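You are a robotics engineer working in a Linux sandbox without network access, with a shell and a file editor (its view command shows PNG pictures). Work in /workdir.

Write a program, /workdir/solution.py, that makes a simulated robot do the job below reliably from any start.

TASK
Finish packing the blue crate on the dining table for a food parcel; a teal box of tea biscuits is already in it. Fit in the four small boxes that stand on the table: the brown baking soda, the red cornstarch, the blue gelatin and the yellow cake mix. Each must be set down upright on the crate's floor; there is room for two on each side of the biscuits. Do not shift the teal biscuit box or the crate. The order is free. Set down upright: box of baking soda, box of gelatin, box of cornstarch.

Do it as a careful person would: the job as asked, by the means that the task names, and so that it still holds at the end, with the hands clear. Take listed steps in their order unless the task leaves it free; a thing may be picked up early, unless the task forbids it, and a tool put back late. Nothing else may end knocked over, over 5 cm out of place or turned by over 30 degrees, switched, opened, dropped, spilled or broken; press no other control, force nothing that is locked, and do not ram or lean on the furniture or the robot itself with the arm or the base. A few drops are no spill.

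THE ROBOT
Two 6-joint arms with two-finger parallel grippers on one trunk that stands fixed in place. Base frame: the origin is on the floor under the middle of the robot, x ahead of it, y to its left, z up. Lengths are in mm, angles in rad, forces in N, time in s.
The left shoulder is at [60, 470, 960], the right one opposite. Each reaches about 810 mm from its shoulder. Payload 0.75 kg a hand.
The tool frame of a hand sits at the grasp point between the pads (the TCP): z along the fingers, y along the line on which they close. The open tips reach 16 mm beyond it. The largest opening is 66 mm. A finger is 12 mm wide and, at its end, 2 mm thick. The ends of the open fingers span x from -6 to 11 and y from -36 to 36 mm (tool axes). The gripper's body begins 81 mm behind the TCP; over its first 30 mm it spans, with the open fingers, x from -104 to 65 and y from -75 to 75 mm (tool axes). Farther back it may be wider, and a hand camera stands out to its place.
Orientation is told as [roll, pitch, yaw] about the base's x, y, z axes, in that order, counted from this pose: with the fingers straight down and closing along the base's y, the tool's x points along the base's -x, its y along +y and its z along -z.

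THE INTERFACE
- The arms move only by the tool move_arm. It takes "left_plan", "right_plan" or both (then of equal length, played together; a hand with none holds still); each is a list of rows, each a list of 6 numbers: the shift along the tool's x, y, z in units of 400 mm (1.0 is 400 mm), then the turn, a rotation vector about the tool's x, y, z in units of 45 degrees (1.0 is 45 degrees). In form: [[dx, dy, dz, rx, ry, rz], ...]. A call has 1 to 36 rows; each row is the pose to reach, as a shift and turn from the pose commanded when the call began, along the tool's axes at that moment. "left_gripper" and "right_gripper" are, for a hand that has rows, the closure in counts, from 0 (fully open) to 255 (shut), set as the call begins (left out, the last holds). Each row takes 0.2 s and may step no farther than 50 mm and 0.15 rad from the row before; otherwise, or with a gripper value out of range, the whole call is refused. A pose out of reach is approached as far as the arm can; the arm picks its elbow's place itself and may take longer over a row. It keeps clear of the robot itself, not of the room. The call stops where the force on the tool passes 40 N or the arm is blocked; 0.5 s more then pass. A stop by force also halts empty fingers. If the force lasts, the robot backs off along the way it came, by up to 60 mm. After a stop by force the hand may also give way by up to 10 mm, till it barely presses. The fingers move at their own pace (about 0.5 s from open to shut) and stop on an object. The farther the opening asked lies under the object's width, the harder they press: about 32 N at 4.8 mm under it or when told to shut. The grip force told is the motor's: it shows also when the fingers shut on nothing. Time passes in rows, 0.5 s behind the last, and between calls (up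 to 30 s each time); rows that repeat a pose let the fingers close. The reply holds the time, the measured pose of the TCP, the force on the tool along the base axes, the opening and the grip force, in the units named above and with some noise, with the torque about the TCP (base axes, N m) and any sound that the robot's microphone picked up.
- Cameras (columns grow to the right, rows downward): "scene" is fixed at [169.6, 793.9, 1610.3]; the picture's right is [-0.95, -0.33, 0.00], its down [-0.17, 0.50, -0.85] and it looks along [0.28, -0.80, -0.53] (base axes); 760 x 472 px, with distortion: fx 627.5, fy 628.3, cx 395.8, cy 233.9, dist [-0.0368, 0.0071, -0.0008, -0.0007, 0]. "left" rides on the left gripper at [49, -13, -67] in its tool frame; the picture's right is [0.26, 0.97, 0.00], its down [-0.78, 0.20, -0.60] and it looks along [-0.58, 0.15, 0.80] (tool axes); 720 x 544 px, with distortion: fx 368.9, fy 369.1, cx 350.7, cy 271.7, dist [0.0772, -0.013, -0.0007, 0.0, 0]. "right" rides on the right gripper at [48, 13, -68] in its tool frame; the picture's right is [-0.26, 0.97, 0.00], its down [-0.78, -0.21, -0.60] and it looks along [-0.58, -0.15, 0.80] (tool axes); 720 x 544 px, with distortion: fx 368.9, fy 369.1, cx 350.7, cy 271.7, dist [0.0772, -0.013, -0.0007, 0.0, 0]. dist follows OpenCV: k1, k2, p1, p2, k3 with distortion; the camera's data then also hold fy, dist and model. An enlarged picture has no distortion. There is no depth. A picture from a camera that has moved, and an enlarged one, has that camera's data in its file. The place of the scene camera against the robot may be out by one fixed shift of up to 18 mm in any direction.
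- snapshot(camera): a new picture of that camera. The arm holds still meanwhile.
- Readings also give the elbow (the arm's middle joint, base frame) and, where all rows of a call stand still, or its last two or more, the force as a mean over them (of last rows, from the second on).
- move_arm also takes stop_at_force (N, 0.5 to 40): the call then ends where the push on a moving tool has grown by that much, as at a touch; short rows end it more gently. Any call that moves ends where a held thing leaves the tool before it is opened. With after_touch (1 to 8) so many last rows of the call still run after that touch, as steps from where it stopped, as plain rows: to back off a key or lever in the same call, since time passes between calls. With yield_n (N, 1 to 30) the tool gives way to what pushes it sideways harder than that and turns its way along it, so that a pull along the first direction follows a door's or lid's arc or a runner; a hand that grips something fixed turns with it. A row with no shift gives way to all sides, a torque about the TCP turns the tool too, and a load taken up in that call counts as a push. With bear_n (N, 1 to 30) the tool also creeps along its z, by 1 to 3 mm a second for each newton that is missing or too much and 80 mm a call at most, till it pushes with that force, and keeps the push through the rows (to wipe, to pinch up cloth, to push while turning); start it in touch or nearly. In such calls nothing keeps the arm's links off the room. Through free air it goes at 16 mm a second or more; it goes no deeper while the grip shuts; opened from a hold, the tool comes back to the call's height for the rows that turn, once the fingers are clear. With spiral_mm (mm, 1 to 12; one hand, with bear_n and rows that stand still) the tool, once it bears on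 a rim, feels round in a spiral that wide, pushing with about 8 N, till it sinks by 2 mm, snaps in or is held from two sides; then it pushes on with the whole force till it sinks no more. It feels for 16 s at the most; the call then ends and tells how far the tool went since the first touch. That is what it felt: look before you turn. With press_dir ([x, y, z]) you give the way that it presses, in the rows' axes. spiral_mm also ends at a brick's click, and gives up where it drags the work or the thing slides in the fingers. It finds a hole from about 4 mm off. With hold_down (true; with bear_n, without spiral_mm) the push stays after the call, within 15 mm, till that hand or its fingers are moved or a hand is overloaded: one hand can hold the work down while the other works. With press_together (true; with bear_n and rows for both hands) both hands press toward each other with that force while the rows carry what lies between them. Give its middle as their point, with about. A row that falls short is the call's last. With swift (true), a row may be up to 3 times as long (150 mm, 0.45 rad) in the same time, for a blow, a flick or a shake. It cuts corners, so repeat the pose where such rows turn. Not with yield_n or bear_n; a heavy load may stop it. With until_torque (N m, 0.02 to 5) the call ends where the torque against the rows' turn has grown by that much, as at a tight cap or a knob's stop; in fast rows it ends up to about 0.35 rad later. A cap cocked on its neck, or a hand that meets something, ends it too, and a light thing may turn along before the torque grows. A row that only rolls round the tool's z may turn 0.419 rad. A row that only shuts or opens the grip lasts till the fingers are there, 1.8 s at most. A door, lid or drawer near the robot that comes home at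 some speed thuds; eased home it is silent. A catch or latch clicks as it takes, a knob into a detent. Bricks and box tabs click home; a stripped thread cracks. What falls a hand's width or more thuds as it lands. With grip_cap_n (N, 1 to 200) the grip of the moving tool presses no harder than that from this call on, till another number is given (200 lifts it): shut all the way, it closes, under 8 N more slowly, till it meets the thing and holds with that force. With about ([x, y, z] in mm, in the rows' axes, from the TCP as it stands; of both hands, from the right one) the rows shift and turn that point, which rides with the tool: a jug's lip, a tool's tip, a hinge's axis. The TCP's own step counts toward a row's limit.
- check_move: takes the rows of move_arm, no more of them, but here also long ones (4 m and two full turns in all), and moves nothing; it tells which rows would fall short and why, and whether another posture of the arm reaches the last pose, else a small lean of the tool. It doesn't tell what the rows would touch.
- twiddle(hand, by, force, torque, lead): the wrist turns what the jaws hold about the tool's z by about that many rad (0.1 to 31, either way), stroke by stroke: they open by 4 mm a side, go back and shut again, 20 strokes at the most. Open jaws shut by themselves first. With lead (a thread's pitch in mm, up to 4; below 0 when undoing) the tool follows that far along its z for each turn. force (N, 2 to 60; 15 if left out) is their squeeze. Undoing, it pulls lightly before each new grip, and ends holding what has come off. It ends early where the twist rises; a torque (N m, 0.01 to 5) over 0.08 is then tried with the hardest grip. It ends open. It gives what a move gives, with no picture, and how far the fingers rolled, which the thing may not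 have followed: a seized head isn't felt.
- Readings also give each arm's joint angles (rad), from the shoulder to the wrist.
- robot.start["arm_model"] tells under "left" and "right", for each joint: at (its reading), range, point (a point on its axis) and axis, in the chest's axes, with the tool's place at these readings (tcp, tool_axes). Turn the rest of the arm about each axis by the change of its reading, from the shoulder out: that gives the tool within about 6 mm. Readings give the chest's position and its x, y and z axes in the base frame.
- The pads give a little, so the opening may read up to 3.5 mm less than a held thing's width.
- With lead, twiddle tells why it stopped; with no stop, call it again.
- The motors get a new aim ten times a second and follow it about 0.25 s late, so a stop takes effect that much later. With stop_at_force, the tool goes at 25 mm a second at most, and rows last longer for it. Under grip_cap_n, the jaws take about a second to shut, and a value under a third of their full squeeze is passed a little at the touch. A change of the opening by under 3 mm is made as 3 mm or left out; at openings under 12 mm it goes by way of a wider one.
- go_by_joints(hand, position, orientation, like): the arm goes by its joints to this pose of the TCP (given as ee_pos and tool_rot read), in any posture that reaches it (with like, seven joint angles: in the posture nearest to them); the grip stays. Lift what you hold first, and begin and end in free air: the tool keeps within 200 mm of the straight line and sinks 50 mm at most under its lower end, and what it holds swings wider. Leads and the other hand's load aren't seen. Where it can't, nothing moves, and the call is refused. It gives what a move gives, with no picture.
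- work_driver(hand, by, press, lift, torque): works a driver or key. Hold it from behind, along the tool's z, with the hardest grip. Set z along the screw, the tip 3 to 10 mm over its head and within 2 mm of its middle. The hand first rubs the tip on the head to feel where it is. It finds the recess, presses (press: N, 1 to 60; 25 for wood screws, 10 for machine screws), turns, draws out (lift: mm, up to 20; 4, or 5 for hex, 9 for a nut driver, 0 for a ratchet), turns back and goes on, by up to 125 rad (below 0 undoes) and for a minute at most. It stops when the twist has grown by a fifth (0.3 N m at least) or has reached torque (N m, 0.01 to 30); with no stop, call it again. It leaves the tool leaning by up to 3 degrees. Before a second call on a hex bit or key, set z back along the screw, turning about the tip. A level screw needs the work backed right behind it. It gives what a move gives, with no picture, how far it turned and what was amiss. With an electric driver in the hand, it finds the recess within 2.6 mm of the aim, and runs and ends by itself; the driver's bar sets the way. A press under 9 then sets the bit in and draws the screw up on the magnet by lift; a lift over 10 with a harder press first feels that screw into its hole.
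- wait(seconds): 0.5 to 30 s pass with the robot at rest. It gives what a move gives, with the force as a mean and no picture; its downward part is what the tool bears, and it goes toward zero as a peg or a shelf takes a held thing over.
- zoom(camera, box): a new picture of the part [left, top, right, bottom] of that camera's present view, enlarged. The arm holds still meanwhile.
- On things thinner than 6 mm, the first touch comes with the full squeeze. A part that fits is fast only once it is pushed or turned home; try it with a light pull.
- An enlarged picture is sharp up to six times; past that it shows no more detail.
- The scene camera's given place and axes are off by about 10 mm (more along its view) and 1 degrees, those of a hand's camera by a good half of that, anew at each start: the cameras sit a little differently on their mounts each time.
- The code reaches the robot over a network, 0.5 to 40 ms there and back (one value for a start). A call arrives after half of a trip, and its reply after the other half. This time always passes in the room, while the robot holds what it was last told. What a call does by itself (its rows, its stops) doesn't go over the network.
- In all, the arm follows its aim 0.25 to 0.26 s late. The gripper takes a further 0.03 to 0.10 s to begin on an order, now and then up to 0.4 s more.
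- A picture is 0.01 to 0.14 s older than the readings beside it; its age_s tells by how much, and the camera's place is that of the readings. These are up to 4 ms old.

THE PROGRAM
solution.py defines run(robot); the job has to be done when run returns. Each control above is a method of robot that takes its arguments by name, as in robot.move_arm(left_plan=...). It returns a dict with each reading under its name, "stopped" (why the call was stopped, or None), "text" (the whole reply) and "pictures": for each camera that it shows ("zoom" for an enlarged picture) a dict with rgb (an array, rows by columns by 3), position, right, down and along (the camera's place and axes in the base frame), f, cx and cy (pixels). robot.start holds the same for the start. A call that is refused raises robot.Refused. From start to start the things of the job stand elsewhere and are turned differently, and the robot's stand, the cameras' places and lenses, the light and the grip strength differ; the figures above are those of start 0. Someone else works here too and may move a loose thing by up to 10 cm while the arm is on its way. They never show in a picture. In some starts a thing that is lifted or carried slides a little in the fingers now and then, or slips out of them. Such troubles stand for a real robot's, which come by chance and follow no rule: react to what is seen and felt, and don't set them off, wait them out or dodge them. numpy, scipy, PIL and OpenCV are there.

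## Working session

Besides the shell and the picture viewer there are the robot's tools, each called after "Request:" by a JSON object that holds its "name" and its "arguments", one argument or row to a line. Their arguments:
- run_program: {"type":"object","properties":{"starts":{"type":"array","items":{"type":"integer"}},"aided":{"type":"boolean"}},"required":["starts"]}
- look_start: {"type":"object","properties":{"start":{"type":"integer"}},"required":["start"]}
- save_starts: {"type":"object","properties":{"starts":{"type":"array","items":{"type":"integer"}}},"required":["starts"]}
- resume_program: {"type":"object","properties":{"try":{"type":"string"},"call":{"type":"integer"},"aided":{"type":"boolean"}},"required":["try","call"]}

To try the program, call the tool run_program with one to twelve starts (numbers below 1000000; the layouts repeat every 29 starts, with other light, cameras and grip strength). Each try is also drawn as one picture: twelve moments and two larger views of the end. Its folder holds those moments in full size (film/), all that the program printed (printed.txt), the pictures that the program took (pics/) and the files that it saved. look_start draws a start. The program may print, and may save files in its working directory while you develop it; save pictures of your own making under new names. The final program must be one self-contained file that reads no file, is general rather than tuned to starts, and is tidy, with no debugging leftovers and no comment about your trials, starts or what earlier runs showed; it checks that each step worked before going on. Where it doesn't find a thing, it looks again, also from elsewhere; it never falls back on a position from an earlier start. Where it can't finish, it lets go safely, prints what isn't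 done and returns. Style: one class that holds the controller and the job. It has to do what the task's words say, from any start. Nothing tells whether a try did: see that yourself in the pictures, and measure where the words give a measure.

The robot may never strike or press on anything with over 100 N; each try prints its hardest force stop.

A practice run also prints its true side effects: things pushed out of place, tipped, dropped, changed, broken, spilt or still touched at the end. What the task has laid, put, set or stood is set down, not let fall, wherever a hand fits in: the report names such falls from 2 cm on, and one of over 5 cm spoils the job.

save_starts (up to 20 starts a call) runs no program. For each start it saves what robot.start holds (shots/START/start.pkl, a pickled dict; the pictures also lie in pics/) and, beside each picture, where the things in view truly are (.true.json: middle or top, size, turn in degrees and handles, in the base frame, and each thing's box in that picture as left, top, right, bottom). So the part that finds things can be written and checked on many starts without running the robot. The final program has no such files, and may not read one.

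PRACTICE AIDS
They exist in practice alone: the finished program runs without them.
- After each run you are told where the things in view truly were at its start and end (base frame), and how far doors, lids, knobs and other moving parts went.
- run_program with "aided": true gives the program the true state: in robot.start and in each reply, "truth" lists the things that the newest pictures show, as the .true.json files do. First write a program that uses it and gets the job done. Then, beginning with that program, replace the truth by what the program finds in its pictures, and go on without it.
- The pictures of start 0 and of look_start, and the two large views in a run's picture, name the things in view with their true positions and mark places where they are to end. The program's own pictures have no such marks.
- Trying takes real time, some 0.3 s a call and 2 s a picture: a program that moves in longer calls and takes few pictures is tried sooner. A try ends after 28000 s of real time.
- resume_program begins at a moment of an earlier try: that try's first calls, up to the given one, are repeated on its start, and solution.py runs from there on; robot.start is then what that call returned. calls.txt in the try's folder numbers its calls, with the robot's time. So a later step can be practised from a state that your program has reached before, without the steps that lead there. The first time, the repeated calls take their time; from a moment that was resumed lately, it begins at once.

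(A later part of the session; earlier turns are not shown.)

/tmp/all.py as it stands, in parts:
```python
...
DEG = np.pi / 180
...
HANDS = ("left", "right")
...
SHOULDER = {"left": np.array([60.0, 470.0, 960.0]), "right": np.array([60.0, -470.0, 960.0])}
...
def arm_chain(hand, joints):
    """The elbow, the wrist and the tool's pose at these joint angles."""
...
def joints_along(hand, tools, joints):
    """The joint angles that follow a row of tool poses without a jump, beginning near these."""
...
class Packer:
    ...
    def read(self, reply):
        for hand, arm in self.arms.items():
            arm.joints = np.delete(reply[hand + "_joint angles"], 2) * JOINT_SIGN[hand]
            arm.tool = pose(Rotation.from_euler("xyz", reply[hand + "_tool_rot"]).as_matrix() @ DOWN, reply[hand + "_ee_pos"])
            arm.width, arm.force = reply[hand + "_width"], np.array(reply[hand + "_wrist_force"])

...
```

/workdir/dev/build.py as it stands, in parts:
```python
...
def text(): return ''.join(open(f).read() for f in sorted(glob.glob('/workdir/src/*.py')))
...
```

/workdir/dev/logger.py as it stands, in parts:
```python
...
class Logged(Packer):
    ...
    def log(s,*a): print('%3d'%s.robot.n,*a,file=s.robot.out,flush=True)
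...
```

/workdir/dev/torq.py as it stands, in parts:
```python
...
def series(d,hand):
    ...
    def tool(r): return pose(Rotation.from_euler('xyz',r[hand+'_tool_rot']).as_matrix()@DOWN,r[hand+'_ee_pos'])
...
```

```bash
cd /workdir; cat > dev/lifts.py <<'E'
import sys
sys.argv.append('x'); src=open('dev/torq.py').read().split("if __name__")[0]; exec(src)
rows=[]
for d in sorted(glob.glob('runs/009_start*')+glob.glob('runs/007_start*')):
    L=open(d+'/log.txt').read()
    import re
    names={}; name=None
    for l in L.split('\n'):
        m=re.match(r'\s*(\d+) CHOOSE  (\w+)',l)
        if m: name=m.group(2)
        m=re.match(r'\s*(\d+)  fingers (\w+) 0 ',l)
        if m: names[int(m.group(1))]=name
    for hand in HANDS:
        S=series(d,hand)
        for a,b in zip(S,S[1:]):
            if a.n in names:
                e,w,T=arm_chain(hand,a.q); r=lambda p: np.linalg.norm((p-SHOULDER[hand])[:2])
                rows.append((r(T[:3,3])+r(w)+r(e),'%s %s %s r %.0f %.0f %.0f q %s rose %.0f err2 %.1f Fz %.0f %s'%(d[14:],hand[0],names[a.n][:4],r(e),r(w),r(T[:3,3]),a.q[1:3]/DEG,b.tool[2,3]-a.tool[2,3],(b.qc-b.q)[1]/DEG,b.W[2],'STOP' if b.stop else '')))
seen=set()
for k,t in sorted(rows):
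    key=(t[:10],round(k/8))
    if key not in seen: print('%.0f'%k,t)
    seen.add(key)
E
python dev/lifts.py
```

```text
666 2 r corn r 67 303 296 q [  1.3 126.9] rose 23 err2 -1.6 Fz -15 
817 8 r corn r 108 352 358 q [  9.3 116.2] rose 24 err2 -1.4 Fz -14 
849 4 r corn r 106 328 415 q [  8.9 123.3] rose 24 err2 -2.2 Fz -14 
853 7 r corn r 108 347 398 q [  9.3 117.6] rose 23 err2 -1.3 Fz -13 
887 9 r corn r 127 380 380 q [ 13.3 109.5] rose 23 err2 -1.6 Fz -14 
943 12 r corn r 144 399 400 q [ 16.8 105.1] rose 22 err2 -2.7 Fz -14 
946 2 r baki r 147 398 400 q [ 17.4 105.7] rose 21 err2 -2.2 Fz -14 
950 10 r corn r 176 308 467 q [ 23.7 130.2] rose 22 err2 -3.0 Fz -15 
963 0 r corn r 140 390 433 q [ 15.9 107.6] rose 21 err2 -1.6 Fz -15 
988 5 r corn r 155 414 419 q [ 19.1 101.1] rose 23 err2 -1.6 Fz -12 
1003 3 r corn r 182 414 407 q [ 25.2 104.3] rose 17 err2 -2.8 Fz -13 
1016 3 r corn r 187 423 407 q [ 26.3 101.8] rose 17 err2 -2.6 Fz -13 
1048 6 r corn r 172 438 439 q [22.8 94.6] rose 20 err2 -2.3 Fz -14 
1089 1 r corn r 224 421 444 q [ 35.7 103.3] rose 21 err2 -1.8 Fz -12 
1148 4 l cake r 191 449 508 q [27.3 93.4] rose 22 err2 -2.1 Fz -14 
1166 5 r baki r 193 463 510 q [27.8 88. ] rose 22 err2 -2.3 Fz -12 
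1196 5 r baki r 201 474 521 q [29.7 84.5] rose 22 err2 -2.1 Fz -12 
1213 8 r baki r 217 472 524 q [33.9 88. ] rose 21 err2 -2.5 Fz -13 
1216 5 r baki r 206 481 528 q [31.  82.4] rose 21 err2 -2.6 Fz -13 
1222 5 r baki r 207 483 532 q [31.2 81.9] rose 23 err2 -2.5 Fz -12 
1228 1 r baki r 211 419 597 q [ 32.3 103.8] rose 23 err2 -2.8 Fz -14 
1232 11 l cake r 219 499 514 q [34.3 76.4] rose 19 err2 -2.6 Fz -14 
1238 10 l cake r 209 486 543 q [31.7 80.7] rose 23 err2 -2.3 Fz -12 
1242 2 l gela r 225 424 594 q [ 36.  102.4] rose 23 err2 -2.4 Fz -14 
1257 9 l cake r 230 516 512 q [37.3 70.1] rose 26 err2 -1.6 Fz -10 
1261 3 r baki r 230 515 515 q [37.4 70.5] rose 14 err2 -3.7 Fz -12 
1263 1 l gela r 233 439 592 q [38.2 98.4] rose 26 err2 -0.5 Fz -12 
1269 6 r baki r 220 500 550 q [34.6 76.2] rose 20 err2 -2.8 Fz -14 
1288 12 l cake r 236 525 528 q [39.1 66.6] rose 20 err2 -2.5 Fz -13 
1291 1 l cake r 238 528 525 q [39.9 65.5] rose 21 err2 -2.5 Fz -13 
1303 7 l cake r 240 529 534 q [40.2 65. ] rose 21 err2 -2.8 Fz -13 
1306 9 l gela r 229 514 563 q [37.2 71. ] rose 19 err2 -2.7 Fz -13 
1335 12 r baki r 234 462 639 q [38.7 91.9] rose 19 err2 -3.5 Fz -13 
1342 6 r gela r 234 513 595 q [38.5 72.9] rose 19 err2 -2.9 Fz -12 
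1374 12 l gela r 249 494 632 q [43.1 82.2] rose 23 err2 -2.7 Fz -13 
1377 10 r baki r 239 520 618 q [40.1 70.3] rose 23 err2 -2.2 Fz -14 
1388 7 r gela r 245 530 613 q [42.  66.6] rose 20 err2 -3.1 Fz -13 
1400 7 r cake r 246 519 636 q [42.1 72.4] rose 20 err2 -3.0 Fz -13 
1403 9 r gela r 252 538 614 q [44.  63.6] rose 20 err2 -3.2 Fz -12 
1406 9 r baki r 247 531 628 q [42.5 66.1] rose 22 err2 -3.3 Fz -13 
1424 3 l gela r 269 532 623 q [50.3 68.6] rose 12 err2 -4.7 Fz -12 
1426 4 l gela r 273 541 612 q [51.8 64.8] rose 22 err2 -3.1 Fz -13 
1430 5 r gela r 256 545 629 q [45.3 60.1] rose 23 err2 -3.2 Fz -12 
1439 6 r cake r 268 554 617 q [49.8 57.9] rose 18 err2 -3.5 Fz -14 
1439 4 r baki r 254 504 680 q [45.  78.6] rose 23 err2 -3.5 Fz -11 
1458 9 r cake r 262 543 653 q [47.7 63.2] rose 22 err2 -3.3 Fz -13 
1470 12 r cake r 260 540 670 q [46.9 64.4] rose 21 err2 -4.1 Fz -12 
1479 9 l gela r 268 544 666 q [50. 63.] rose 33 err2 -1.9 Fz -9 
1482 2 r cake r 282 567 632 q [56.  52.1] rose 20 err2 -3.6 Fz -12 
1485 5 l gela r 269 547 669 q [50.4 62. ] rose 20 err2 -2.9 Fz -13 
1490 3 r cake r 268 544 678 q [49.7 63. ] rose 13 err2 -4.2 Fz -13 
1493 10 l gela r 266 541 686 q [49.  64.6] rose 24 err2 -3.2 Fz -12 
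1495 0 l gela r 275 533 688 q [52.6 68.1] rose 18 err2 -3.2 Fz -13 
1503 6 l gela r 272 559 671 q [51.4 55.3] rose 25 err2 -3.4 Fz -12 
1503 0 r cake r 275 557 671 q [52.7 57.3] rose 25 err2 -2.6 Fz -14 
1511 7 l gela r 277 559 675 q [53.5 56.6] rose 23 err2 -3.4 Fz -12 
1512 7 r baki r 295 585 632 q [63.3 41.7] rose 21 err2 -3.5 Fz -12 
1520 3 r cake r 278 552 690 q [54.2 60.1] rose 8 err2 -3.6 Fz -13 
1523 0 r cake r 281 565 677 q [55.2 53.1] rose 4 err2 -4.9 Fz -23 
1528 1 r cake r 278 561 689 q [54.1 55.2] rose 20 err2 -2.8 Fz -13 
1536 0 r baki r 289 562 685 q [59.3 55. ] rose 3 err2 -0.1 Fz -0 STOP
1539 1 r cake r 281 566 692 q [55.5 52.8] rose 7 err2 -4.0 Fz -18 
1541 0 r cake r 284 573 684 q [57. 49.] rose 2 err2 -4.8 Fz -14 
1543 8 r cake r 277 561 704 q [53.7 55.1] rose 22 err2 -2.4 Fz -12 
1550 0 r cake r 288 570 691 q [58.9 50.8] rose 5 err2 -5.1 Fz -20 
1550 8 r cake r 280 556 714 q [55. 58.] rose 2 err2 -4.1 Fz -21 
1552 1 r cake r 283 570 698 q [56.6 50.6] rose 4 err2 -4.0 Fz -18 
1557 8 r cake r 280 567 710 q [55.  52.1] rose 1 err2 -4.4 Fz -19 
1559 0 r baki r 292 570 697 q [61.3 51. ] rose 1 err2 -0.2 Fz 0 STOP
1560 1 r cake r 285 573 702 q [57.3 48.6] rose 4 err2 -4.3 Fz -19 
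1564 5 r cake r 296 583 685 q [64.3 43.1] rose 20 err2 -3.8 Fz -12 
1567 8 r cake r 283 563 721 q [56.5 54.9] rose 4 err2 -0.1 Fz -1 STOP
1576 8 r cake r 285 566 724 q [57.5 53. ] rose 1 err2 -4.5 Fz -22 
1577 1 r cake r 292 569 716 q [61.  51.1] rose 1 err2 -0.1 Fz -1 STOP
1578 0 r baki r 295 578 704 q [63.5 45.8] rose 1 err2 -0.2 Fz 1 STOP
1585 8 r cake r 287 570 728 q [58.6 50.9] rose 3 err2 -4.6 Fz -21 
1592 8 r cake r 289 573 730 q [59.5 49.3] rose 2 err2 -4.6 Fz -22 
1593 10 r cake r 284 572 738 q [56.7 49.4] rose 1 err2 -0.1 Fz 1 STOP
1599 8 r cake r 289 576 734 q [59.8 47.5] rose -0 err2 -4.7 Fz -18 
1607 10 r cake r 287 577 742 q [58.5 46.4] rose 5 err2 -4.4 Fz -20 
1613 8 r cake r 293 576 743 q [62.2 47.5] rose -0 err2 -0.0 Fz 1 STOP
1625 11 r cake r 296 580 749 q [63.9 44.5] rose 0 err2 -0.1 Fz 1 STOP
```

```bash
cd /workdir; f(){ grep -v "follow\|adopt" runs/009_start$1/log.txt | sed 's/: the force on the tool passed.*//' | cut -c1-190; }; f 8 | grep -n -B14 -m1 "TROUBLE the left hand doesn"; echo; f 8 | grep CHOOSE | tail -3; echo ==== 11;  f 11 | grep -n -B14 -m2 "TROUBLE the right hand doesn"; f 11 | grep CHOOSE | head -6; f 11 | tail -8
```

```text
405-507 LET GO right ['at [ 457.8 -148.8  826. ] yaw -0 tilt 0.4 ']
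406-508  fingers right 55.0 55.1
407-509  drive right 8 to [ 461.7 -149.   939.7] miss [-1.8 -2.6 -6. ] max 6.0 q [38.6 34.5 63.3 -0.4 83.6 38.7] bias [ 0.2  0.7 -0.4 -0.9  0.5  0.1] F [ 0.  -1.2 -7.8] w 55.1
408-510  fingers right 66.0 65.9
409-511  drive left 5 to [ 345.5  332.  1128.9] miss [-7.7  3.8 21.8] max 21.8 q [ -3.5 -28.3 110.5 -37.7  73.5  66.9] bias [-2.   2.  -2.   2.   0.4 -2. ] F [-1.6  1.1  5.7] w 65.9
410-512  drive right 20 to [ 356.9 -348.7 1115.4] miss [-1.8 -5.3 -0.4] max 5.3 q [  8.3 -23.2 108.1  22.2  73.1 -45.9] bias [ 1.7  1.1 -1.  -2.   0.3  1.8] F [11.4  2.6  8.1] w 65.9
411-515 CHOOSE  gelatin left lean 64 from [605.  116.  821.6] -1 to [458.9 -44.2 826. ] -1 packs True cost 2.5 0.3s
412-516  drive right 6 to [ 352.7 -336.3 1134.8] miss [-2.9 -1.3 -0.5] max 2.9 q [  2.9 -26.1 112.   38.5  71.  -62. ] bias [ 2.   1.3 -1.3 -2.  -0.3  2. ] F [10.5  1.1  7.4] w 65.9
413-518  drive left 23 to [595.6 116.  948.5] miss [-23.5  23.2 232.2] max 232.2 q [ -32.    10.1   87.9 -115.3    1.4  114.7] bias [-2.   2.  -0.4 -2.  -2.   2. ] F [-10.1  11.5   1.6] w 65.9
414-522  drive left 28 to [595.5 115.9 948.6] miss [-22.2  21.7 226.3] max 226.3 q [ -32.4   10.6   87.9 -129.9    0.6  128.7] bias [-2.   2.  -1.2 -2.  -2.   2. ] F [-6.6 10.  -0.1] w 65.9
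415-523  drive left 28 to [595.5 115.9 948.6] miss [-22.4  21.2 225.5] max 225.5 q [ -32.5   10.6   87.9 -131.8    0.2  130.3] bias [-2.  2. -2. -2. -2.  2.] F [-7.7  9.4  1.5] w 65.9
416-524  drive left 28 to [595.5 115.9 948.6] miss [-22.4  21.1 225.6] max 225.6 q [ -32.5   10.7   87.9 -131.8    0.2  130.3] bias [-2.  2. -2. -2. -2.  2.] F [-6.7  8.9 -0.5] w 65.9
417-525  drive left 28 to [595.5 115.9 948.6] miss [-22.3  21.1 225.6] max 225.6 q [ -32.5   10.7   87.8 -131.8    0.2  130.3] bias [-2.  2. -2. -2. -2.  2.] F [-6.9  8.6 -0.6] w 65.9
418-526  drive left 28 to [595.5 115.9 948.6] miss [-22.3  21.  225.7] max 225.7 q [ -32.5   10.7   87.8 -131.8    0.2  130.3] bias [-2.  2. -2. -2. -2.  2.] F [-4.9  8.1  0.6] w 65.9
419:526 TROUBLE the left hand doesn't get to its place

576 CHOOSE  gelatin left lean 64 from [604.9 115.5 822.2] -1 to [458.9 -44.2 826.3] -1 packs True cost 2.5 0.3s
599 CHOOSE  gelatin left lean 64 from [605.  115.5 822.3] -1 to [458.9 -44.1 826.3] -1 packs True cost 2.5 0.3s
622 CHOOSE  gelatin left lean 64 from [605.1 115.6 822.3] -1 to [458.9 -44.1 826.4] -1 packs True cost 2.5 0.3s
==== 11
48- 73 LET GO right ['at [506.1 142.4 825.3] yaw 30 tilt 2.3 ']
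49- 74  fingers right 55.0 54.8
50- 75  drive right 9 to [500.5 137.6 959.9] miss [-0.8  0.5 29.4] max 29.4 q [  61.4   55.5   40.6  114.5  -31.5 -104.7] bias [-0.1  0.5 -0.1  0.6  0.4 -0.4] F [ 8.3 19.2 -5.7] w 54.8
51- 76  fingers right 66.0 65.9
52- 77  drive left 6 to [ 353.2  337.9 1128. ] miss [0.2 0.1 2.7] max 2.7 q [ -5.6 -25.2 110.3 -33.1  70.4  57.2] bias [-1.3  0.9 -0.6  1.6  0.2 -1.5] F [13.1 -2.5  8.7] w 65.9
53- 79  drive right 27 to [ 358.5 -347.3 1121.8] miss [-18.9 147.9 -65.2] max 147.9 q [ 41.2 -18.7 120.3   9.1  36.8  -4.2] bias [-2. -2. -2.  2.  2. -2.] F [11.   7.7  2. ] w 65.9
54- 82 CHOOSE  cake mix right lean 72 from [506.9 144.2 822.9] 29 to [655.8 -23.3 827.1] 5 packs True cost 17.1 0.7s
55- 83  drive left 6 to [ 356.5  349.6 1112.1] miss [-0.9  1.2 -0.3] max 1.2 q [-11.3 -22.4 107.  -18.   73.4  41.2] bias [-1.3  1.2 -0.8  1.4  0.4 -1.3] F [ -9.7   3.5 -10.9] w 65.9
56- 85  drive right 26 to [497.8 139.1 962. ] miss [ 25.6 -63.1  92.7] max 92.7 q [ 57.1  56.6  16.3 -32.9  58.4  45.5] bias [ 2.  -1.1  2.  -2.  -2.   2. ] F [ -7.2 -12.4  -1.4] w 65.9
57- 89  drive right 14 to [497.8 138.4 962. ] miss [ 25.2 -64.4  96.2] max 96.2 q [ 57.1  58.2  12.6 -32.3  60.7  44.7] bias [ 2.  2.  2. -2. -2.  2.] F [-2.  -6.3  2. ] w 65.9
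58- 90  drive right 15 to [497.8 138.4 962. ] miss [ 24.7 -64.2  95.6] max 95.6 q [ 57.1  58.1  12.6 -32.1  60.7  44.4] bias [ 2.  2.  2. -2. -2.  2.] F [-1.1 -2.5  1.4] w 65.9
59- 91  drive right 15 to [497.8 138.4 962. ] miss [ 26.5 -66.2  88.6] max 88.6 q [ 56.9  58.   13.8 -32.4  60.7  45.2] bias [ 2.  2.  2. -2. -2.  2.] F [-2.1 -4.4 -1.4] w 65.9
60- 92  drive right 14 to [497.8 138.4 962. ] miss [ 27.2 -69.5  91.8] max 91.8 q [ 56.7  58.2  12.7 -32.2  61.7  44.8] bias [ 2.  2.  2. -2. -2.  2.] F [-2.1 -2.7 -0.9] w 65.9
61- 93  drive right 15 to [497.8 138.4 962. ] miss [ 28.3 -71.1  93. ] max 93.0 q [ 56.6  58.2  12.3 -32.1  62.   44.6] bias [ 2.  2.  2. -2. -2.  2.] F [-0.6 -2.4 -0.9] w 65.9
62: 93 TROUBLE the right hand doesn't get to its place
63- 93 LET GO right []
64- 94  fingers right 66.0 65.9
65- 95  drive left 6 to [ 353.2  337.9 1128. ] miss [-0.3 -1.1  0.2] max 1.1 q [ -5.9 -24.8 110.2 -32.7  70.9  56.8] bias [-1.3  1.  -0.6  1.6  0.2 -1.5] F [12.1 -2.3  9.5] w 65.9
66- 97  drive right 28 to [ 358.5 -347.3 1121.8] miss [ -49.7  207.7 -156.7] max 207.7 q [ 57.8  -8.4 134.9 -75.3  10.   88.3] bias [-2. -2.  2.  2. -2. -2.] F [ 8.2 11.  -1.1] w 65.9
67-100 CHOOSE  cake mix right lean 72 from [507.  144.4 822.9] 29 to [655.6 -23.3 827.2] 5 packs True cost 17.1 0.7s
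68-101  drive left 6 to [ 356.5  349.6 1112.1] miss [-0.9  0.8 -0.4] max 0.9 q [-11.4 -22.2 106.8 -17.8  73.8  40.9] bias [-1.2  1.1 -0.6  1.2  0.2 -1. ] F [-10.4   4.  -10.5] w 65.9
69-103  drive right 24 to [497.9 139.3 962. ] miss [-57.3  55.1  23.9] max 57.3 q [ 69.4  70.6  15.6 -68.1  41.4  80.3] bias [-2. -2.  2.  2. -2. -2.] F [ -2.5 -10.1   5.2] w 65.9
70-107  drive right 10 to [497.5 138.4 962. ] miss [-57.4  56.1  26.9] max 57.4 q [ 69.5  71.4  13.5 -67.7  41.9  80.1] bias [-2. -2.  2.  2. -2. -2.] F [-0.2 -6.1  6.2] w 65.9
71-108  drive right 10 to [497.5 138.4 962. ] miss [-58.1  56.6  29.3] max 58.1 q [ 69.6  71.4  13.8 -68.9  41.9  81.6] bias [-2. -2.  2.  2. -2. -2.] F [ 0.6 -1.8  4.8] w 65.9
72-109  drive right 11 to [497.5 138.4 962. ] miss [-59.7  57.5  29.7] max 59.7 q [ 69.8  71.7  13.3 -68.7  42.   81. ] bias [-2. -2.  2.  2. -2. -2.] F [ 0.2 -5.3  6. ] w 65.9
73-110  drive right 11 to [497.5 138.4 962. ] miss [-60.3  58.   28.9] max 60.3 q [ 69.8  71.4  13.8 -69.   41.9  81.8] bias [-2. -2.  2.  2. -2. -2.] F [-0.1  2.4  1.9] w 65.9
74-111  drive right 11 to [497.5 138.4 962. ] miss [-63.7  59.7  27.7] max 63.7 q [ 70.1  71.3  14.2 -69.5  41.9  82.9] bias [-2. -2.  2.  2. -2. -2.] F [0.3 2.5 0. ] w 65.9
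75:111 TROUBLE the right hand doesn't get to its place
 15 CHOOSE  cake mix left lean 15 from [517.9 245.4 821.6] 50 to [509.2 140.2 821.6] 30 packs False cost 19.1 0.6s
 33 CHOOSE held cake mix left lean 15 from [514.5 248.6 839.7] 49 to [509.3 140.5 822.6] 30 packs False cost 16.9 0.4s
 53 CHOOSE  cake mix right lean 72 from [511.5 141.7 822.5] 30 to [655.7 -23.5 826.7] 5 packs True cost 17.0 0.6s
 82 CHOOSE  cake mix right lean 72 from [506.9 144.2 822.9] 29 to [655.8 -23.3 827.1] 5 packs True cost 17.1 0.7s
100 CHOOSE  cake mix right lean 72 from [507.  144.4 822.9] 29 to [655.6 -23.3 827.2] 5 packs True cost 17.1 0.7s
118 CHOOSE  cake mix right lean 72 from [507.  144.1 823.1] 29 to [655.6 -23.3 827.2] 5 packs True cost 17.1 0.6s
490  fingers right 66.0 65.9
491  drive left 6 to [ 353.2  337.9 1128.1] miss [ 0.3 -0.8  0.4] max 0.8 q [ -5.9 -24.7 110.1 -32.8  70.9  56.7] bias [-1.2  0.8 -0.3  1.3 -0.2 -1.2] F [12.8 -2.4  8.8] w 65.9
493  drive right 27 to [ 358.5 -347.3 1121.9] miss [191.   47.4 153.7] max 191.0 q [  21.2   -0.8   70.4  174.1  -48.4 -167.3] bias [-2. -2.  2.  2.  2. -2.] F [14.9  6.5  9.3] w 65.9
495 CHOOSE  cake mix right lean 72 from [509.4 142.9 823.6] 31 to [655.4 -23.  828.2] 6 packs True cost 16.9 0.7s
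496  drive left 6 to [ 356.8  349.6 1112.5] miss [-0.8  1.1 -1. ] max 1.1 q [-11.1 -22.3 107.2 -18.4  73.1  41.6] bias [-1.2  1.  -0.6  1.2  0.1 -1.3] F [-10.    3.7 -10.4] w 65.9
498  drive right 20 to [500.4 137.4 962. ] miss [ 105.8 -522.2  412.1] max 522.2 q [  16.8   25.7   13.1  158.3  -72.4 -150.4] bias [ 2. -2.  2. -2.  2.  2.] F [-4.4 -2.6 -1.3] w 65.9
500  drive right 76 to [500.2 137.2 962. ] miss [ 106.  -522.   412.1] max 522.0 q [  16.8   25.7   13.1  158.3  -72.4 -150.4] bias [ 2. -2.  2. -2.  2.  2.] F [-4.4 -2.6 -1.3] w 65.9
500 END 1703s cpu 42s offsets [ 2.4 -0.1  0.1 -4.6  0.2  0.6] [ 0.2 -0.   0.2 -1.   0.4 -3.1]
```

```bash
cd /workdir; f(){ grep -v "follow" runs/009_start$1/log.txt | sed 's/: the force on the tool passed.*//' | cut -c1-190; }; f 7 | sed -n 1,75p
```

```text
  1  drive left 11 to [ 329.8   99.8 1127.2] miss [-0.3  2.5  4.6] max 4.6 q [-55.2  -1.5  84.    3.5  65.3  -6.2] bias [-0.1  0.4  0.1 -0.1 -0.2 -0.2] F [  8.6 -12.8   8.3] w 65.9
  3  drive left 19 to [ 526.5  318.6 1103.5] miss [ 0.6  2.4 -0.5] max 2.4 q [ -1.1  20.9  64.1 -44.4  91.2  83.6] bias [-0.6  0.2  0.   0.6 -0.4 -0.5] F [-10.1  -0.7  -3.7] w 65.9
  5  drive left 17 to [ 343.6  329.4 1133.1] miss [0.1 3.  0.1] max 3.0 q [ -2.7 -24.4 110.6 -39.9  75.5  68.5] bias [-1.2  0.3 -0.1  0.9 -0.7 -1.2] F [11.2  1.7  7.2] w 65.9
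  7  drive right 9 to [ 336.8 -165.1 1112. ] miss [ 0.  -0.5  2.8] max 2.8 q [ 55.8   2.5  78.8 -16.8  87.4  57. ] bias [-0.   0.3  0.1  0.1  0.1 -0. ] F [ -6.3 -11.1  -6.6] w 65.9
  9  drive right 23 to [ 529.7 -333.8 1072.9] miss [-0.9  0.2 -0.5] max 0.9 q [  8.1  22.8  58.5  20.3  93.7 -73.8] bias [ 0.1  0.1  0.1 -0.2 -0.1  0.1] F [-9.2 -1.2 -1.1] w 65.9
 11  drive right 17 to [ 360.1 -356.8 1111.2] miss [ 0.4 -2.9  0.2] max 2.9 q [ 10.9 -22.3 106.8  15.6  72.9 -36.2] bias [ 0.5  0.2  0.1 -0.2 -0.1  0.4] F [12.8  1.   7.6] w 65.9
 13    adopt crate merit 104 s:0.73/168 l:0.65/159 l:0.72/150 l:0.62/168 r:0.91/82 r:0.81/121 r:0.73/149 at [ 532.7 -158.5  803.9] yaw -1 tilt 0.0 ERR [ 2.7 -8.5 -1.1] -0.8
 13    adopt baking soda merit 203 s:0.85/127 l:0.82/120 l:0.82/84 l:0.82/102 r:0.87/168 r:0.88/125 r:0.89/137 at [ 675.6 -322.9  823.1] yaw 95 tilt 0.1 ERR [ 0.7 -1.  -0.1] 0.1
 13    adopt gelatin merit 203 s:0.75/138 l:0.86/186 l:0.89/96 l:0.82/177 r:0.88/166 r:0.78/116 r:0.85/74 at [581.5  30.9 822.6] yaw 99 tilt 0.0 ERR [ 0.5  2.5 -0.1] 0.2
 13    adopt cornstarch merit 138 s:0.87/124 l:0.75/70 l:0.87/91 l:0.81/89 r:0.88/178 r:0.88/42 at [ 442.3 -353.5  822.6] yaw 1 tilt 0.0 ERR [ 0.4 -0.5 -0.1] 0.5
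 13    adopt cake mix merit 119 s:0.80/153 l:0.87/24 l:0.89/94 l:0.86/126 r:0.84/51 r:0.89/68 at [414.6  78.6 822.9] yaw 140 tilt 0.0 ERR [-0.9  3.5 -0. ] -0.2
 13 CHOOSE  baking soda right lean 64 from [ 676.4 -333.6  822.8] 80 to [604.2 -93.5 826.9] -0 packs True cost 19.3 1.3s
 14  drive left 5 to [ 349.5  331.5 1144.6] miss [-1.2 -0.4  0.9] max 1.2 q [  0.2 -26.9 114.1 -47.7  71.1  70.3] bias [-1.3  0.5 -0.2  1.2 -0.8 -1.3] F [11.3 -0.3  7.3] w 65.9
 15  drive right 27 to [ 674.8 -342.9  948.5] miss [-1.1  4.7 -1.4] max 4.7 q [ -4.4  59.4  35.6  64.2  83.6 -92. ] bias [ 0.2 -0.1  0.5 -0.1 -0.2  0. ] F [-31.1   3.6  -1. ] w 65.9
 18    adopt baking soda merit 71 s:0.86/146 l:0.88/117 r:0.80/32 at [ 673.6 -315.6  823.1] yaw 95 tilt 0.0 ERR [ 1.   2.6 -0. ] 0.4
 19  drive right 4 to [ 673.3 -339.7  921. ] miss [ 0.2  1.5 -3.1] max 3.1 q [ -4.5  60.3  39.7  65.1  81.1 -96.3] bias [ 0.1 -0.5  0.6 -0.3  0.  -0.2] F [ 8.4 -1.2  4.1] w 65.9
 20  drive right 1 to [ 673.3 -339.7  921. ] miss [-1.7  0.7 -5.4] max 5.4 q [ -4.5  60.3  39.9  64.8  81.4 -96.8] bias [-0.  -0.9  0.5 -0.1 -0.1 -0. ] F [32.1 -1.7 -5.8] w 65.9
 21  drive right 1 to [ 673.3 -339.7  921. ] miss [-0.9 -0.1 -1. ] max 1.0 q [ -4.6  59.9  39.9  64.9  81.5 -96.3] bias [ 0.  -0.9  0.5 -0.1 -0.2 -0.2] F [-1.   1.1 -7.4] w 65.9
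 22  drive right 5 to [ 673.3 -339.7  876. ] miss [ 1.5 -0.7  7.5] max 7.5 q [  -4.7   63.1   40.7   65.7   79.4 -100.8] bias [ 0.1 -0.6  0.9 -0.1 -0.4 -0.7] F [-10.9   0.7   4.2] w 65.9
 23  drive right 1 to [ 673.3 -339.7  876. ] miss [ 0.8 -0.9  1.7] max 1.7 q [  -4.7   63.1   41.9   66.    78.7 -102. ] bias [ 0.2 -0.4  0.6 -0.3 -0.1 -0.2] F [ 6.6 -2.3  4.2] w 65.9
 25    adopt baking soda merit 44 l:0.86/114 r:0.88/63 at [ 672.6 -316.2  823.2] yaw 95 tilt 0.0 ERR [ 0.4  1.4 -0.1] 0.3
 26  fingers right 0 45.4
 27  drive right 3 to [ 673.8 -338.5  901.2] miss [-2.2  1.2 -4.2] max 4.8 q [ -4.2  61.4  41.1  64.9  79.9 -98.9] bias [ 0.  -0.6  0.7  0.2 -0.2 -0.4] F [  5.9   0.6 -11.8] w 45.1
 30    adopt baking soda merit 54 s:0.75/128 l:0.82/125 r:0.86/51 at [ 671.7 -318.1  843.1] yaw 87 tilt 6.9 ERR [0.8 1.4 0.6] -0.5
 30   hold baking soda pads [-14.4   0.   44.6] lean 70.1 y axis [ 5.9 57.  -2.1]
 30 CHOOSE held baking soda right lean 70 from [ 672.  -318.3  843.2] 87 to [ 602.4 -211.5  827.5] 0 packs True cost 11.4 1.0s
   !! 31 move_arm stopped in row 14 (right hand)
   !! 32 move_arm stopped in row 3 (right hand)
   !! 33 move_arm stopped in row 3 (right hand)
 38  drive right 46 to [ 577.8 -210.2  999.3] miss [-1.5 -3.5  5.6] max 5.9 q [ 40.3  22.   96.3  89.7 -43.5 -71.1] bias [ 0.1  0.2  0.4 -0.4 -0.1 -0.1] F [15.1  9.7 -9.8] w 44.8
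 41    adopt baking soda merit 85 s:0.84/175 l:0.85/144 r:0.87/51 at [ 600.1 -214.1  953. ] yaw -0 tilt 0.8 ERR [1.2 0.4 0.6] 0.5
 41   hold baking soda pads [-14.4  -0.   44.4] lean 70.2 y axis [ 5.8 56.9 -2.5]
 42  drive right 3 to [ 577.8 -210.3  986.6] miss [ 0.  -1.3  8.3] max 9.0 q [ 40.5  23.5  96.9  86.4 -44.2 -68.1] bias [-0.   0.8  0.4 -0.1  0.3 -0. ] F [0.2 0.3 2.6] w 44.8
 43  drive right 1 to [ 577.8 -210.3  986.6] miss [-1.9  1.9  0.5] max 2.9 q [ 40.5  23.9  96.9  87.2 -43.2 -67.9] bias [-0.1  1.   0.3 -0.4 -0.  -0.2] F [-2.8 -1.4  1. ] w 44.8
 44  drive right 1 to [ 577.8 -210.3  986.6] miss [-0.1 -3.4 -2.2] max 5.0 q [ 40.3  24.5  96.9  86.7 -44.2 -68.7] bias [-0.1  0.8  0.3 -0.3  0.4  0.3] F [-12.6  -9.7  -1.4] w 44.8
 45  drive right 1 to [ 577.8 -210.3  986.6] miss [ 0.5 -0.2 -2.2] max 2.3 q [ 40.3  24.5  96.8  86.7 -43.5 -67.8] bias [-0.   0.6  0.3 -0.3  0.3  0. ] F [ -1.7   0.3 -12.6] w 44.8
 46  drive right 4 to [ 577.8 -210.3  948.6] miss [ 1.  -2.3  5.4] max 5.8 q [ 40.3  27.8  98.5  81.  -44.7 -60.2] bias [ 0.   0.9  0.3 -0.4  0.6  0.3] F [2.6 1.8 2.3] w 44.8
 47  drive right 1 to [ 577.8 -210.3  948.6] miss [-0.4  1.2 -0.2] max 1.7 q [ 40.4  28.2  98.6  80.7 -43.9 -59.7] bias [-0.   0.9  0.3 -0.3  0.3  0.2] F [1.3 1.2 1.3] w 44.8
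 48  drive right 7 to [ 577.8 -210.3  892.6] miss [-1.3 -1.8 -2.1] max 2.2 q [ 40.4  35.2  99.8  73.3 -46.3 -48.9] bias [-0.1  0.8  0.2 -0.3  0.5  0.1] F [-6.9 -6.9  1.6] w 44.2
 49  drive right 1 to [ 577.8 -210.3  892.6] miss [ 0.3  0.7 -0.3] max 1.4 q [ 40.3  35.2  99.3  73.3 -45.7 -49.7] bias [-0.   0.6  0.4 -0.4  0.2  0.6] F [ 0.   1.7 -7.5] w 44.2
 52    adopt baking soda merit 54 s:0.82/139 l:0.78/124 r:0.87/29 at [ 600.5 -212.6  838.8] yaw -2 tilt 5.0 ERR [1.7 1.  0.5] 0.6
 52   hold baking soda pads [-16.    0.2  44.5] lean 74.8 y axis [ 3.4 57.2 -1.8]
 52 TROUBLE the baking soda slid in the fingers
 55    adopt baking soda merit 62 s:0.85/134 l:0.81/123 r:0.87/29 at [ 600.6 -213.1  838.6] yaw -3 tilt 5.1 ERR [1.8 0.8 0.3] -0.1
 55   hold baking soda pads [-16.2   0.3  44.3] lean 74.9 y axis [ 2.7 57.2 -1.8]
 55 CHOOSE held baking soda right lean 75 from [ 600.5 -213.2  838.5] -3 to [ 602.2 -196.9  827.3] 0 packs True cost 11.7 1.0s
 57  drive right 46 to [ 575.2 -195.9  997.8] miss [ 0.3 -1.7  2.1] max 2.7 q [ 41.5  23.9  98.   78.5 -44.2 -60.9] bias [-0.1  0.7  0.6 -0.9  0.4  0.7] F [-2.3 -3.2  1.1] w 44.2
 60    adopt baking soda merit 84 s:0.85/182 l:0.86/146 r:0.88/29 at [ 601.8 -198.5  949.5] yaw -1 tilt 0.3 ERR [2.  0.4 0.4] 0.5
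 60   hold baking soda pads [-16.    0.3  44.1] lean 75.2 y axis [ 2.7 57.2 -1.5]
 61  drive right 2 to [ 575.4 -195.9  985.3] miss [0.  1.2 2. ] max 2.3 q [ 41.5  25.3  99.   75.  -44.4 -56.9] bias [-0.2  0.7  0.7 -0.8  0.3  0.5] F [1.4 1.9 3.9] w 44.2
 62  drive right 5 to [ 575.4 -195.9  947.3] miss [ 0.4 -0.7  2.6] max 2.9 q [ 41.3  29.4 100.6  69.4 -46.3 -49.2] bias [-0.1  0.9  0.6 -0.5  0.4  0.3] F [0.2 1.  2. ] w 43.8
 63  drive right 7 to [ 575.4 -195.9  891.3] miss [-0.8 -0.6 -1.5] max 1.9 q [ 41.4  36.9 100.9  63.6 -48.8 -40.6] bias [-0.   0.9  0.5 -0.6  0.1  0.7] F [-11.   -8.8   2.7] w 43.8
 66    adopt baking soda merit 57 s:0.83/127 l:0.81/120 r:0.88/30 at [ 598.3 -197.7  838.6] yaw -1 tilt 4.4 ERR [1.6 0.2 0.5] 0.7
 66   hold baking soda pads [-16.2   0.4  44.5] lean 79.3 y axis [ 1.3 57.3 -1.7]
 66 TROUBLE the baking soda slid in the fingers
 69    adopt baking soda merit 58 s:0.86/121 l:0.80/120 r:0.88/30 at [ 598.2 -197.6  838.6] yaw -1 tilt 4.5 ERR [1.5 0.4 0.6] 0.7
 69   hold baking soda pads [-16.2   0.3  44.4] lean 79.3 y axis [ 1.2 57.3 -1.7]
 69 CHOOSE held baking soda right lean 79 from [ 598.2 -197.6  838.6] -1 to [ 453.6 -197.1  826.9] 0 packs True cost 12.0 1.1s
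 70  drive left 5 to [ 332.9  323.2 1135.9] miss [ 1.8  0.8 -4.3] max 4.3 q [ -2.  -22.1 109.7 -43.5  80.8  76. ] bias [-1.4 -0.3 -0.1  1.  -1.  -1.4] F [-8.9  0.  -9.2] w 65.9
 72  drive right 46 to [ 426.2 -196.4  996.5] miss [ 1.1 -1.1 -3.6] max 3.9 q [ 58.6  11.3 124.   76.  -62.2 -46. ] bias [-0.   0.2  0.7 -0.6  0.7  0.5] F [ 10.   11.  -10.2] w 43.8
 75    adopt baking soda merit 90 s:0.87/179 l:0.85/163 r:0.90/30 at [ 454.2 -197.4  943.7] yaw -0 tilt 0.8 ERR [1.4 0.6 1.8] 0.6
 75   hold baking soda pads [-15.8   0.1  44.1] lean 79.1 y axis [ 1.2 57.3 -1.3]
 76  drive right 1 to [ 426.7 -196.7  984.1] miss [0.6 1.1 2.3] max 2.5 q [ 58.3  11.8 124.9  74.1 -61.3 -43.4] bias [ 0.1  0.4  0.8 -0.2  0.4  0.4] F [-1.4  0.2  3.1] w 43.8
 77  drive right 5 to [ 426.7 -196.7  946.1] miss [-0.3 -0.5  2. ] max 2.0 q [ 58.4  17.6 126.2  71.1 -63.5 -36.1] bias [ 0.2  0.7  0.6 -0.1  0.1  0.7] F [1.  2.4 3.4] w 43.8
 78  drive right 7 to [ 426.7 -196.7  890.1] miss [0.  0.7 1.4] max 1.6 q [ 58.5  27.9 125.8  66.9 -67.4 -25.9] bias [ 0.1  0.8  0.7 -0.1  0.2  0.7] F [-3.8 -8.   3.7] w 43.8
 81    adopt baking soda merit 56 s:0.83/147 l:0.76/131 r:0.84/27 at [ 453.7 -196.3  841.6] yaw 0 tilt 0.2 ERR [0.9 0.8 1.7] 0.1
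 81   hold baking soda pads [-15.9   0.2  44.5] lean 79.3 y axis [ 1.1 57.3 -1.4]
 82  drive right 1 to [ 426.6 -196.8  886.5] miss [0.2 1.1 1.6] max 1.9 q [ 58.5  28.6 125.7  66.6 -67.6 -24.9] bias [ 0.1  0.9  0.8 -0.   0.1  0.5] F [-1.8 -4.   3.6] w 43.8
 83  drive right 2 to [ 426.6 -196.8  873.5] miss [ 0.4 -0.7  4.4] max 4.8 q [ 58.5  30.7 125.5  66.2 -68.8 -23.5] bias [ 0.1  0.9  0.8 -0.   0.1  0.5] F [-5.8 -9.2  7.3] w 43.8
 83 LET GO right ['at [ 454.2 -198.   828.3] yaw -0 tilt 0.6 ']
 84  fingers right 55.0 54.7
 85  drive right 11 to [ 427.  -195.7  975.6] miss [-0.6 -2.7 -6.6] max 6.6 q [ 58.4  14.5 125.8  72.5 -63.  -40.6] bias [ 0.2  0.3  0.6 -0.1  0.2  0.6] F [  1.1  -1.2 -10.3] w 54.7
 86  fingers right 66.0 65.9
 87  drive left 5 to [ 343.   329.2 1132.3] miss [ 0.  -0.2  0.4] max 0.4 q [ -3.8 -24.4 110.4 -39.1  75.   67.4] bias [-1.4 -0.  -0.3  1.1 -0.6 -1.3] F [10.7  2.2  8. ] w 65.9
 88  drive right 23 to [ 358.6 -355.  1111. ] miss [-5.9 -1.2 -0.5] max 5.9 q [ 11.3 -22.8 107.1  16.4  74.2 -37. ] bias [ 0.3  0.9  0.1 -0.3 -0.4  0.1] F [ 0.6  2.1 -7.6] w 65.9
```

```bash
cd /workdir; cat > dev/t_sing.py <<'E'
import sys
src=open('dev/torq.py').read().split("if __name__")[0]; exec(src)
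d,hand,a,b=sys.argv[1],sys.argv[2],int(sys.argv[3]),int(sys.argv[4])
S=series(d,hand)
for p,e in zip(S,S[1:]):
    if a<=e.n<=b:
        Q=joints_along(hand,e.rows,p.q)
        print(e.n,'from',p.q/DEG,'end',e.q/DEG,'cmd-tool',(e.cmd-e.tool)[:3,3], e.stop)
        if len(sys.argv)>5:
            print((Q/DEG)[::2]); print(e.text[-300:])
E
python dev/t_sing.py runs/009_start8 left 1 520 | cut -c1-200 | awk 'NR<=12 || NR%6==0' ; python dev/t_sing.py runs/009_start8 left 511 518 v; python dev/t_sing.py runs/009_start11 right 78 79 v
```

```text
3 from [-55.3   0.6  81.7   4.2  70.1  -8.4] end [ -1.7  21.5  62.5 -42.6  93.6  85.3] cmd-tool [ 1.4 -2.2 -1. ] None
5 from [ -1.7  21.5  62.5 -42.6  93.6  85.3] end [ -3.8 -23.8 109.7 -37.3  76.4  67. ] cmd-tool [-2.6 -3.1  1.5] None
14 from [ -3.8 -23.8 109.7 -37.3  76.4  67. ] end [  1.6 -25.7 113.6 -51.1  77.9  73.9] cmd-tool [-3.4 -3.7  1.4] None
28 from [  1.6 -25.7 113.6 -51.1  77.9  73.9] end [ -1.6 -26.6 113.3 -42.3  70.9  62.3] cmd-tool [-0.7 -3.6  7.4] None
56 from [ -1.6 -26.6 113.3 -42.3  70.9  62.3] end [-11.9 -21.1 106.  -18.2  77.8  41.6] cmd-tool [ 2.4 -3.3 -0.1] None
74 from [-11.9 -21.1 106.  -18.2  77.8  41.6] end [ -3.4 -24.8 110.7 -38.6  75.4  62.7] cmd-tool [-1.2 -3.8  0.9] None
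79 from [ -3.4 -24.8 110.7 -38.6  75.4  62.7] end [-12.1 -21.  105.9 -17.8  78.2  41.9] cmd-tool [ 3.  -3.4 -2.3] None
102 from [-12.1 -21.  105.9 -17.8  78.2  41.9] end [ -3.4 -24.7 110.8 -39.1  75.6  63.1] cmd-tool [-0.3 -3.3 -0.8] None
107 from [ -3.4 -24.7 110.8 -39.1  75.6  63.1] end [-12.4 -21.  105.8 -17.2  78.3  41.8] cmd-tool [ 4.1 -3.9 -3.7] None
126 from [-12.4 -21.  105.8 -17.2  78.3  41.8] end [ -3.5 -24.8 110.9 -38.9  75.1  63.1] cmd-tool [ 0.6 -3.5 -2.3] None
131 from [ -3.5 -24.8 110.9 -38.9  75.1  63.1] end [-12.1 -20.6 105.3 -18.   78.9  43.1] cmd-tool [ 3.8 -4.5 -5.6] None
152 from [-12.1 -20.6 105.3 -18.   78.9  43.1] end [ -3.5 -24.5 110.4 -38.7  75.8  62.7] cmd-tool [ 1.4 -4.2 -4.7] None
230 from [-12.4 -21.5 105.5 -17.9  78.6  43.8] end [ -2.9 -25.7 110.7 -39.7  75.9  63.9] cmd-tool [  4.1  -5.9 -10. ] None
305 from [-12.  -22.7 105.5 -18.9  78.6  46.1] end [ -2.7 -27.  110.9 -39.8  75.9  64.1] cmd-tool [  7.4  -7.3 -14.6] None
381 from [-11.7 -24.  105.7 -20.1  78.5  48.3] end [ -2.5 -28.1 110.8 -40.2  76.   64.6] cmd-tool [ 10.1  -7.6 -18.3] None
452 from [-11.  -25.4 106.3 -21.8  78.6  51.5] end [ -1.9 -30.6 112.6 -39.3  70.9  58.3] cmd-tool [ 13.   -8.4 -20.2] None
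518 from [-24.9  -0.1  93.9 -76.5  17.7  77.9] end [ -31.     9.5   88.5 -117.3    2.1  112.5] cmd-tool [  18.5  -55.6 -234.7] None
511 from [ -0.5 -27.6 110.5 -45.   79.2  73.8] end [ -2.5 -28.9 111.1 -39.7  74.3  64.7] cmd-tool [ 16.   -8.9 -27.4] None
[[ -3.7 -24.6 108.4 -40.9  77.2  68.5]
 [ -5.2 -23.3 109.1 -37.6  75.4  62.7]
 [ -5.9 -22.6 109.2 -36.   74.5  59.8]]
t_joint angles: [0.688, 0.579, 0.0, 1.114, 0.002, 1.435, 0.698]
right_elbow: [225.9, -333.9, 1178.2]
left joints allow a turn about the tool's z of: [1.92, -4.189]
chest position: [0.1, -0.0, 959.9]
chest axes: [[1.0, 0.0, 0.0], [0.0, 1.0, 0.0], [0.0, 0.0, 1.0]]
stops so far: 63, the hardest at 40 N
517 from [ -2.5 -28.9 111.1 -39.7  74.3  64.7] end [-24.9  -0.1  93.9 -76.5  17.7  77.9] cmd-tool [ 22.3 -11.  -52.5] None
[[ -5.7 -23.9 108.7 -37.8  73.1  61.6]
 [ -6.4 -23.7 107.4 -41.1  69.   63.7]
 [ -8.3 -20.8 105.9 -44.   63.9  64.3]
 [-10.2 -17.8 104.4 -46.8  58.7  65. ]
 [-12.1 -14.8 102.9 -49.7  53.6  65.7]
 [-13.9 -11.9 101.4 -52.6  48.5  66.4]
 [-15.8  -8.9  99.9 -55.5  43.3  67.1]
 [-17.7  -5.9  98.4 -58.4  38.2  67.7]
 [-19.6  -3.   96.9 -61.3  33.   68.4]
 [-21.4  -0.   95.4 -64.2  27.9  69.1]
 [-23.3   2.9  93.9 -67.1  22.7  69.8]
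 [-25.2   5.9  92.4 -70.   17.6  70.4]]
oint angles: [0.061, -0.468, 0.0, 1.963, 0.677, 1.218, -1.051]
right_elbow: [-21.8, -474.9, 1254.9]
left joints allow a turn about the tool's z of: [1.745, -4.363]
chest position: [0.1, -0.0, 959.9]
chest axes: [[1.0, 0.0, 0.0], [0.0, 1.0, 0.0], [0.0, 0.0, 1.0]]
stops so far: 63, the hardest at 40 N
518 from [-24.9  -0.1  93.9 -76.5  17.7  77.9] end [ -31.     9.5   88.5 -117.3    2.1  112.5] cmd-tool [  18.5  -55.6 -234.7] None
[[ -26.1    7.4   91.7  -71.4   15.    70.8]
 [ -28.    10.4   90.2  -74.3    9.9   71.5]
 [ -29.9   13.3   88.7  -77.2    4.7   72.1]
 [ -31.8   16.3   87.2  -80.1   -0.4   72.8]
 [ -33.7   19.3   85.7  -83.    -5.5   73.5]
 [ -35.5   22.2   84.2  -85.9  -10.7   74.2]
 [ -37.4   25.2   82.7  -88.7  -15.8   74.9]
 [ -39.3   28.2   81.2  -91.6  -21.    75.5]
 [ -41.2   31.2   79.7  -94.5  -26.1   76.2]
 [ -43.    34.1   78.2  -97.4  -31.3   76.9]
 [ -44.9   37.1   76.7 -100.3  -36.4   77.6]
 [ -45.9   38.6   75.9 -101.8  -39.    77.9]]
oint angles: [0.061, -0.468, 0.0, 1.965, 0.677, 1.216, -1.051]
right_elbow: [-21.8, -474.9, 1254.9]
left joints allow a turn about the tool's z of: [1.047, -5.934]
chest position: [0.1, -0.0, 959.9]
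chest axes: [[1.0, 0.0, 0.0], [0.0, 1.0, 0.0], [0.0, 0.0, 1.0]]
stops so far: 63, the hardest at 40 N
78 from [  61.1   55.    41.   115.5  -31.7 -101.5] end [ 44.9  29.6  62.4  80.7  -0.6 -75.8] cmd-tool [ -27.6 -101.6   48.7] None
[[  59.8   51.3   42.7  114.1  -29.  -100.5]
 [  57.8   48.3   45.3  110.6  -25.2  -98.3]
 [  55.8   45.2   48.   107.2  -21.3  -96. ]
 [  53.7   42.2   50.6  103.7  -17.4  -93.8]
 [  51.7   39.1   53.3  100.3  -13.5  -91.5]
 [  49.6   36.1   55.9   96.8   -9.6  -89.3]
 [  47.6   33.    58.6   93.4   -5.7  -87.1]
 [  45.5   30.    61.2   89.9   -1.8  -84.8]
 [  43.5   27.    63.9   86.5    2.1  -82.6]
 [  41.5   24.    66.5   83.1    6.   -80.4]
 [  39.4   21.    69.2   79.6    9.8  -78.1]
 [  37.4   18.    71.8   76.2   13.7  -75.9]
 [  35.3   14.9   74.5   72.7   17.6  -73.6]
 [  33.3   11.9   77.1   69.3   21.5  -71.4]]
an: row 17 (row 17: the arm can't take that pose from this posture; short by 11.0 mm and 0.017 rad)
right joints allow a turn about the tool's z of: [5.934, -6.109]
chest position: [0.0, -0.1, 960.0]
chest axes: [[1.0, 0.0, 0.0], [0.0, 1.0, 0.0], [0.0, 0.0, 1.0]]
stops so far: 4, the hardest at 40 N
79 from [ 44.9  29.6  62.4  80.7  -0.6 -75.8] end [ 40.9 -19.1 120.7  10.3  36.6  -1.3] cmd-tool [  14.8 -145.    67.7] None
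[[ 32.3  10.4  78.4  67.6  23.5 -70.3]
 [ 30.2   7.4  81.1  64.1  27.3 -68.1]
 [ 28.2   4.4  83.7  60.7  31.2 -65.8]
 [ 26.1   1.4  86.4  57.2  35.1 -63.6]
 [ 24.1  -1.6  89.   53.8  39.  -61.3]
 [ 22.   -4.6  91.7  50.4  42.9 -59.1]
 [ 20.   -7.6  94.3  46.9  46.8 -56.9]
 [ 18.  -10.6  96.9  43.5  50.7 -54.6]
 [ 15.9 -13.6  99.6  40.   54.6 -52.4]
 [ 13.9 -16.6 102.2  36.6  58.5 -50.1]
 [ 11.8 -19.6 104.9  33.1  62.3 -47.9]
 [  9.8 -22.6 107.5  29.7  66.2 -45.7]
 [  7.7 -25.6 110.2  26.2  70.1 -43.4]]
_joint angles: [0.714, -0.333, 0.0, 2.107, 0.18, 0.639, -0.023]
right_elbow: [28.0, -498.1, 1263.0]
right joints allow a turn about the tool's z of: [2.967, -2.967]
chest position: [0.0, -0.1, 960.0]
chest axes: [[1.0, 0.0, 0.0], [0.0, 1.0, 0.0], [0.0, 0.0, 1.0]]
stops so far: 4, the hardest at 40 N
```

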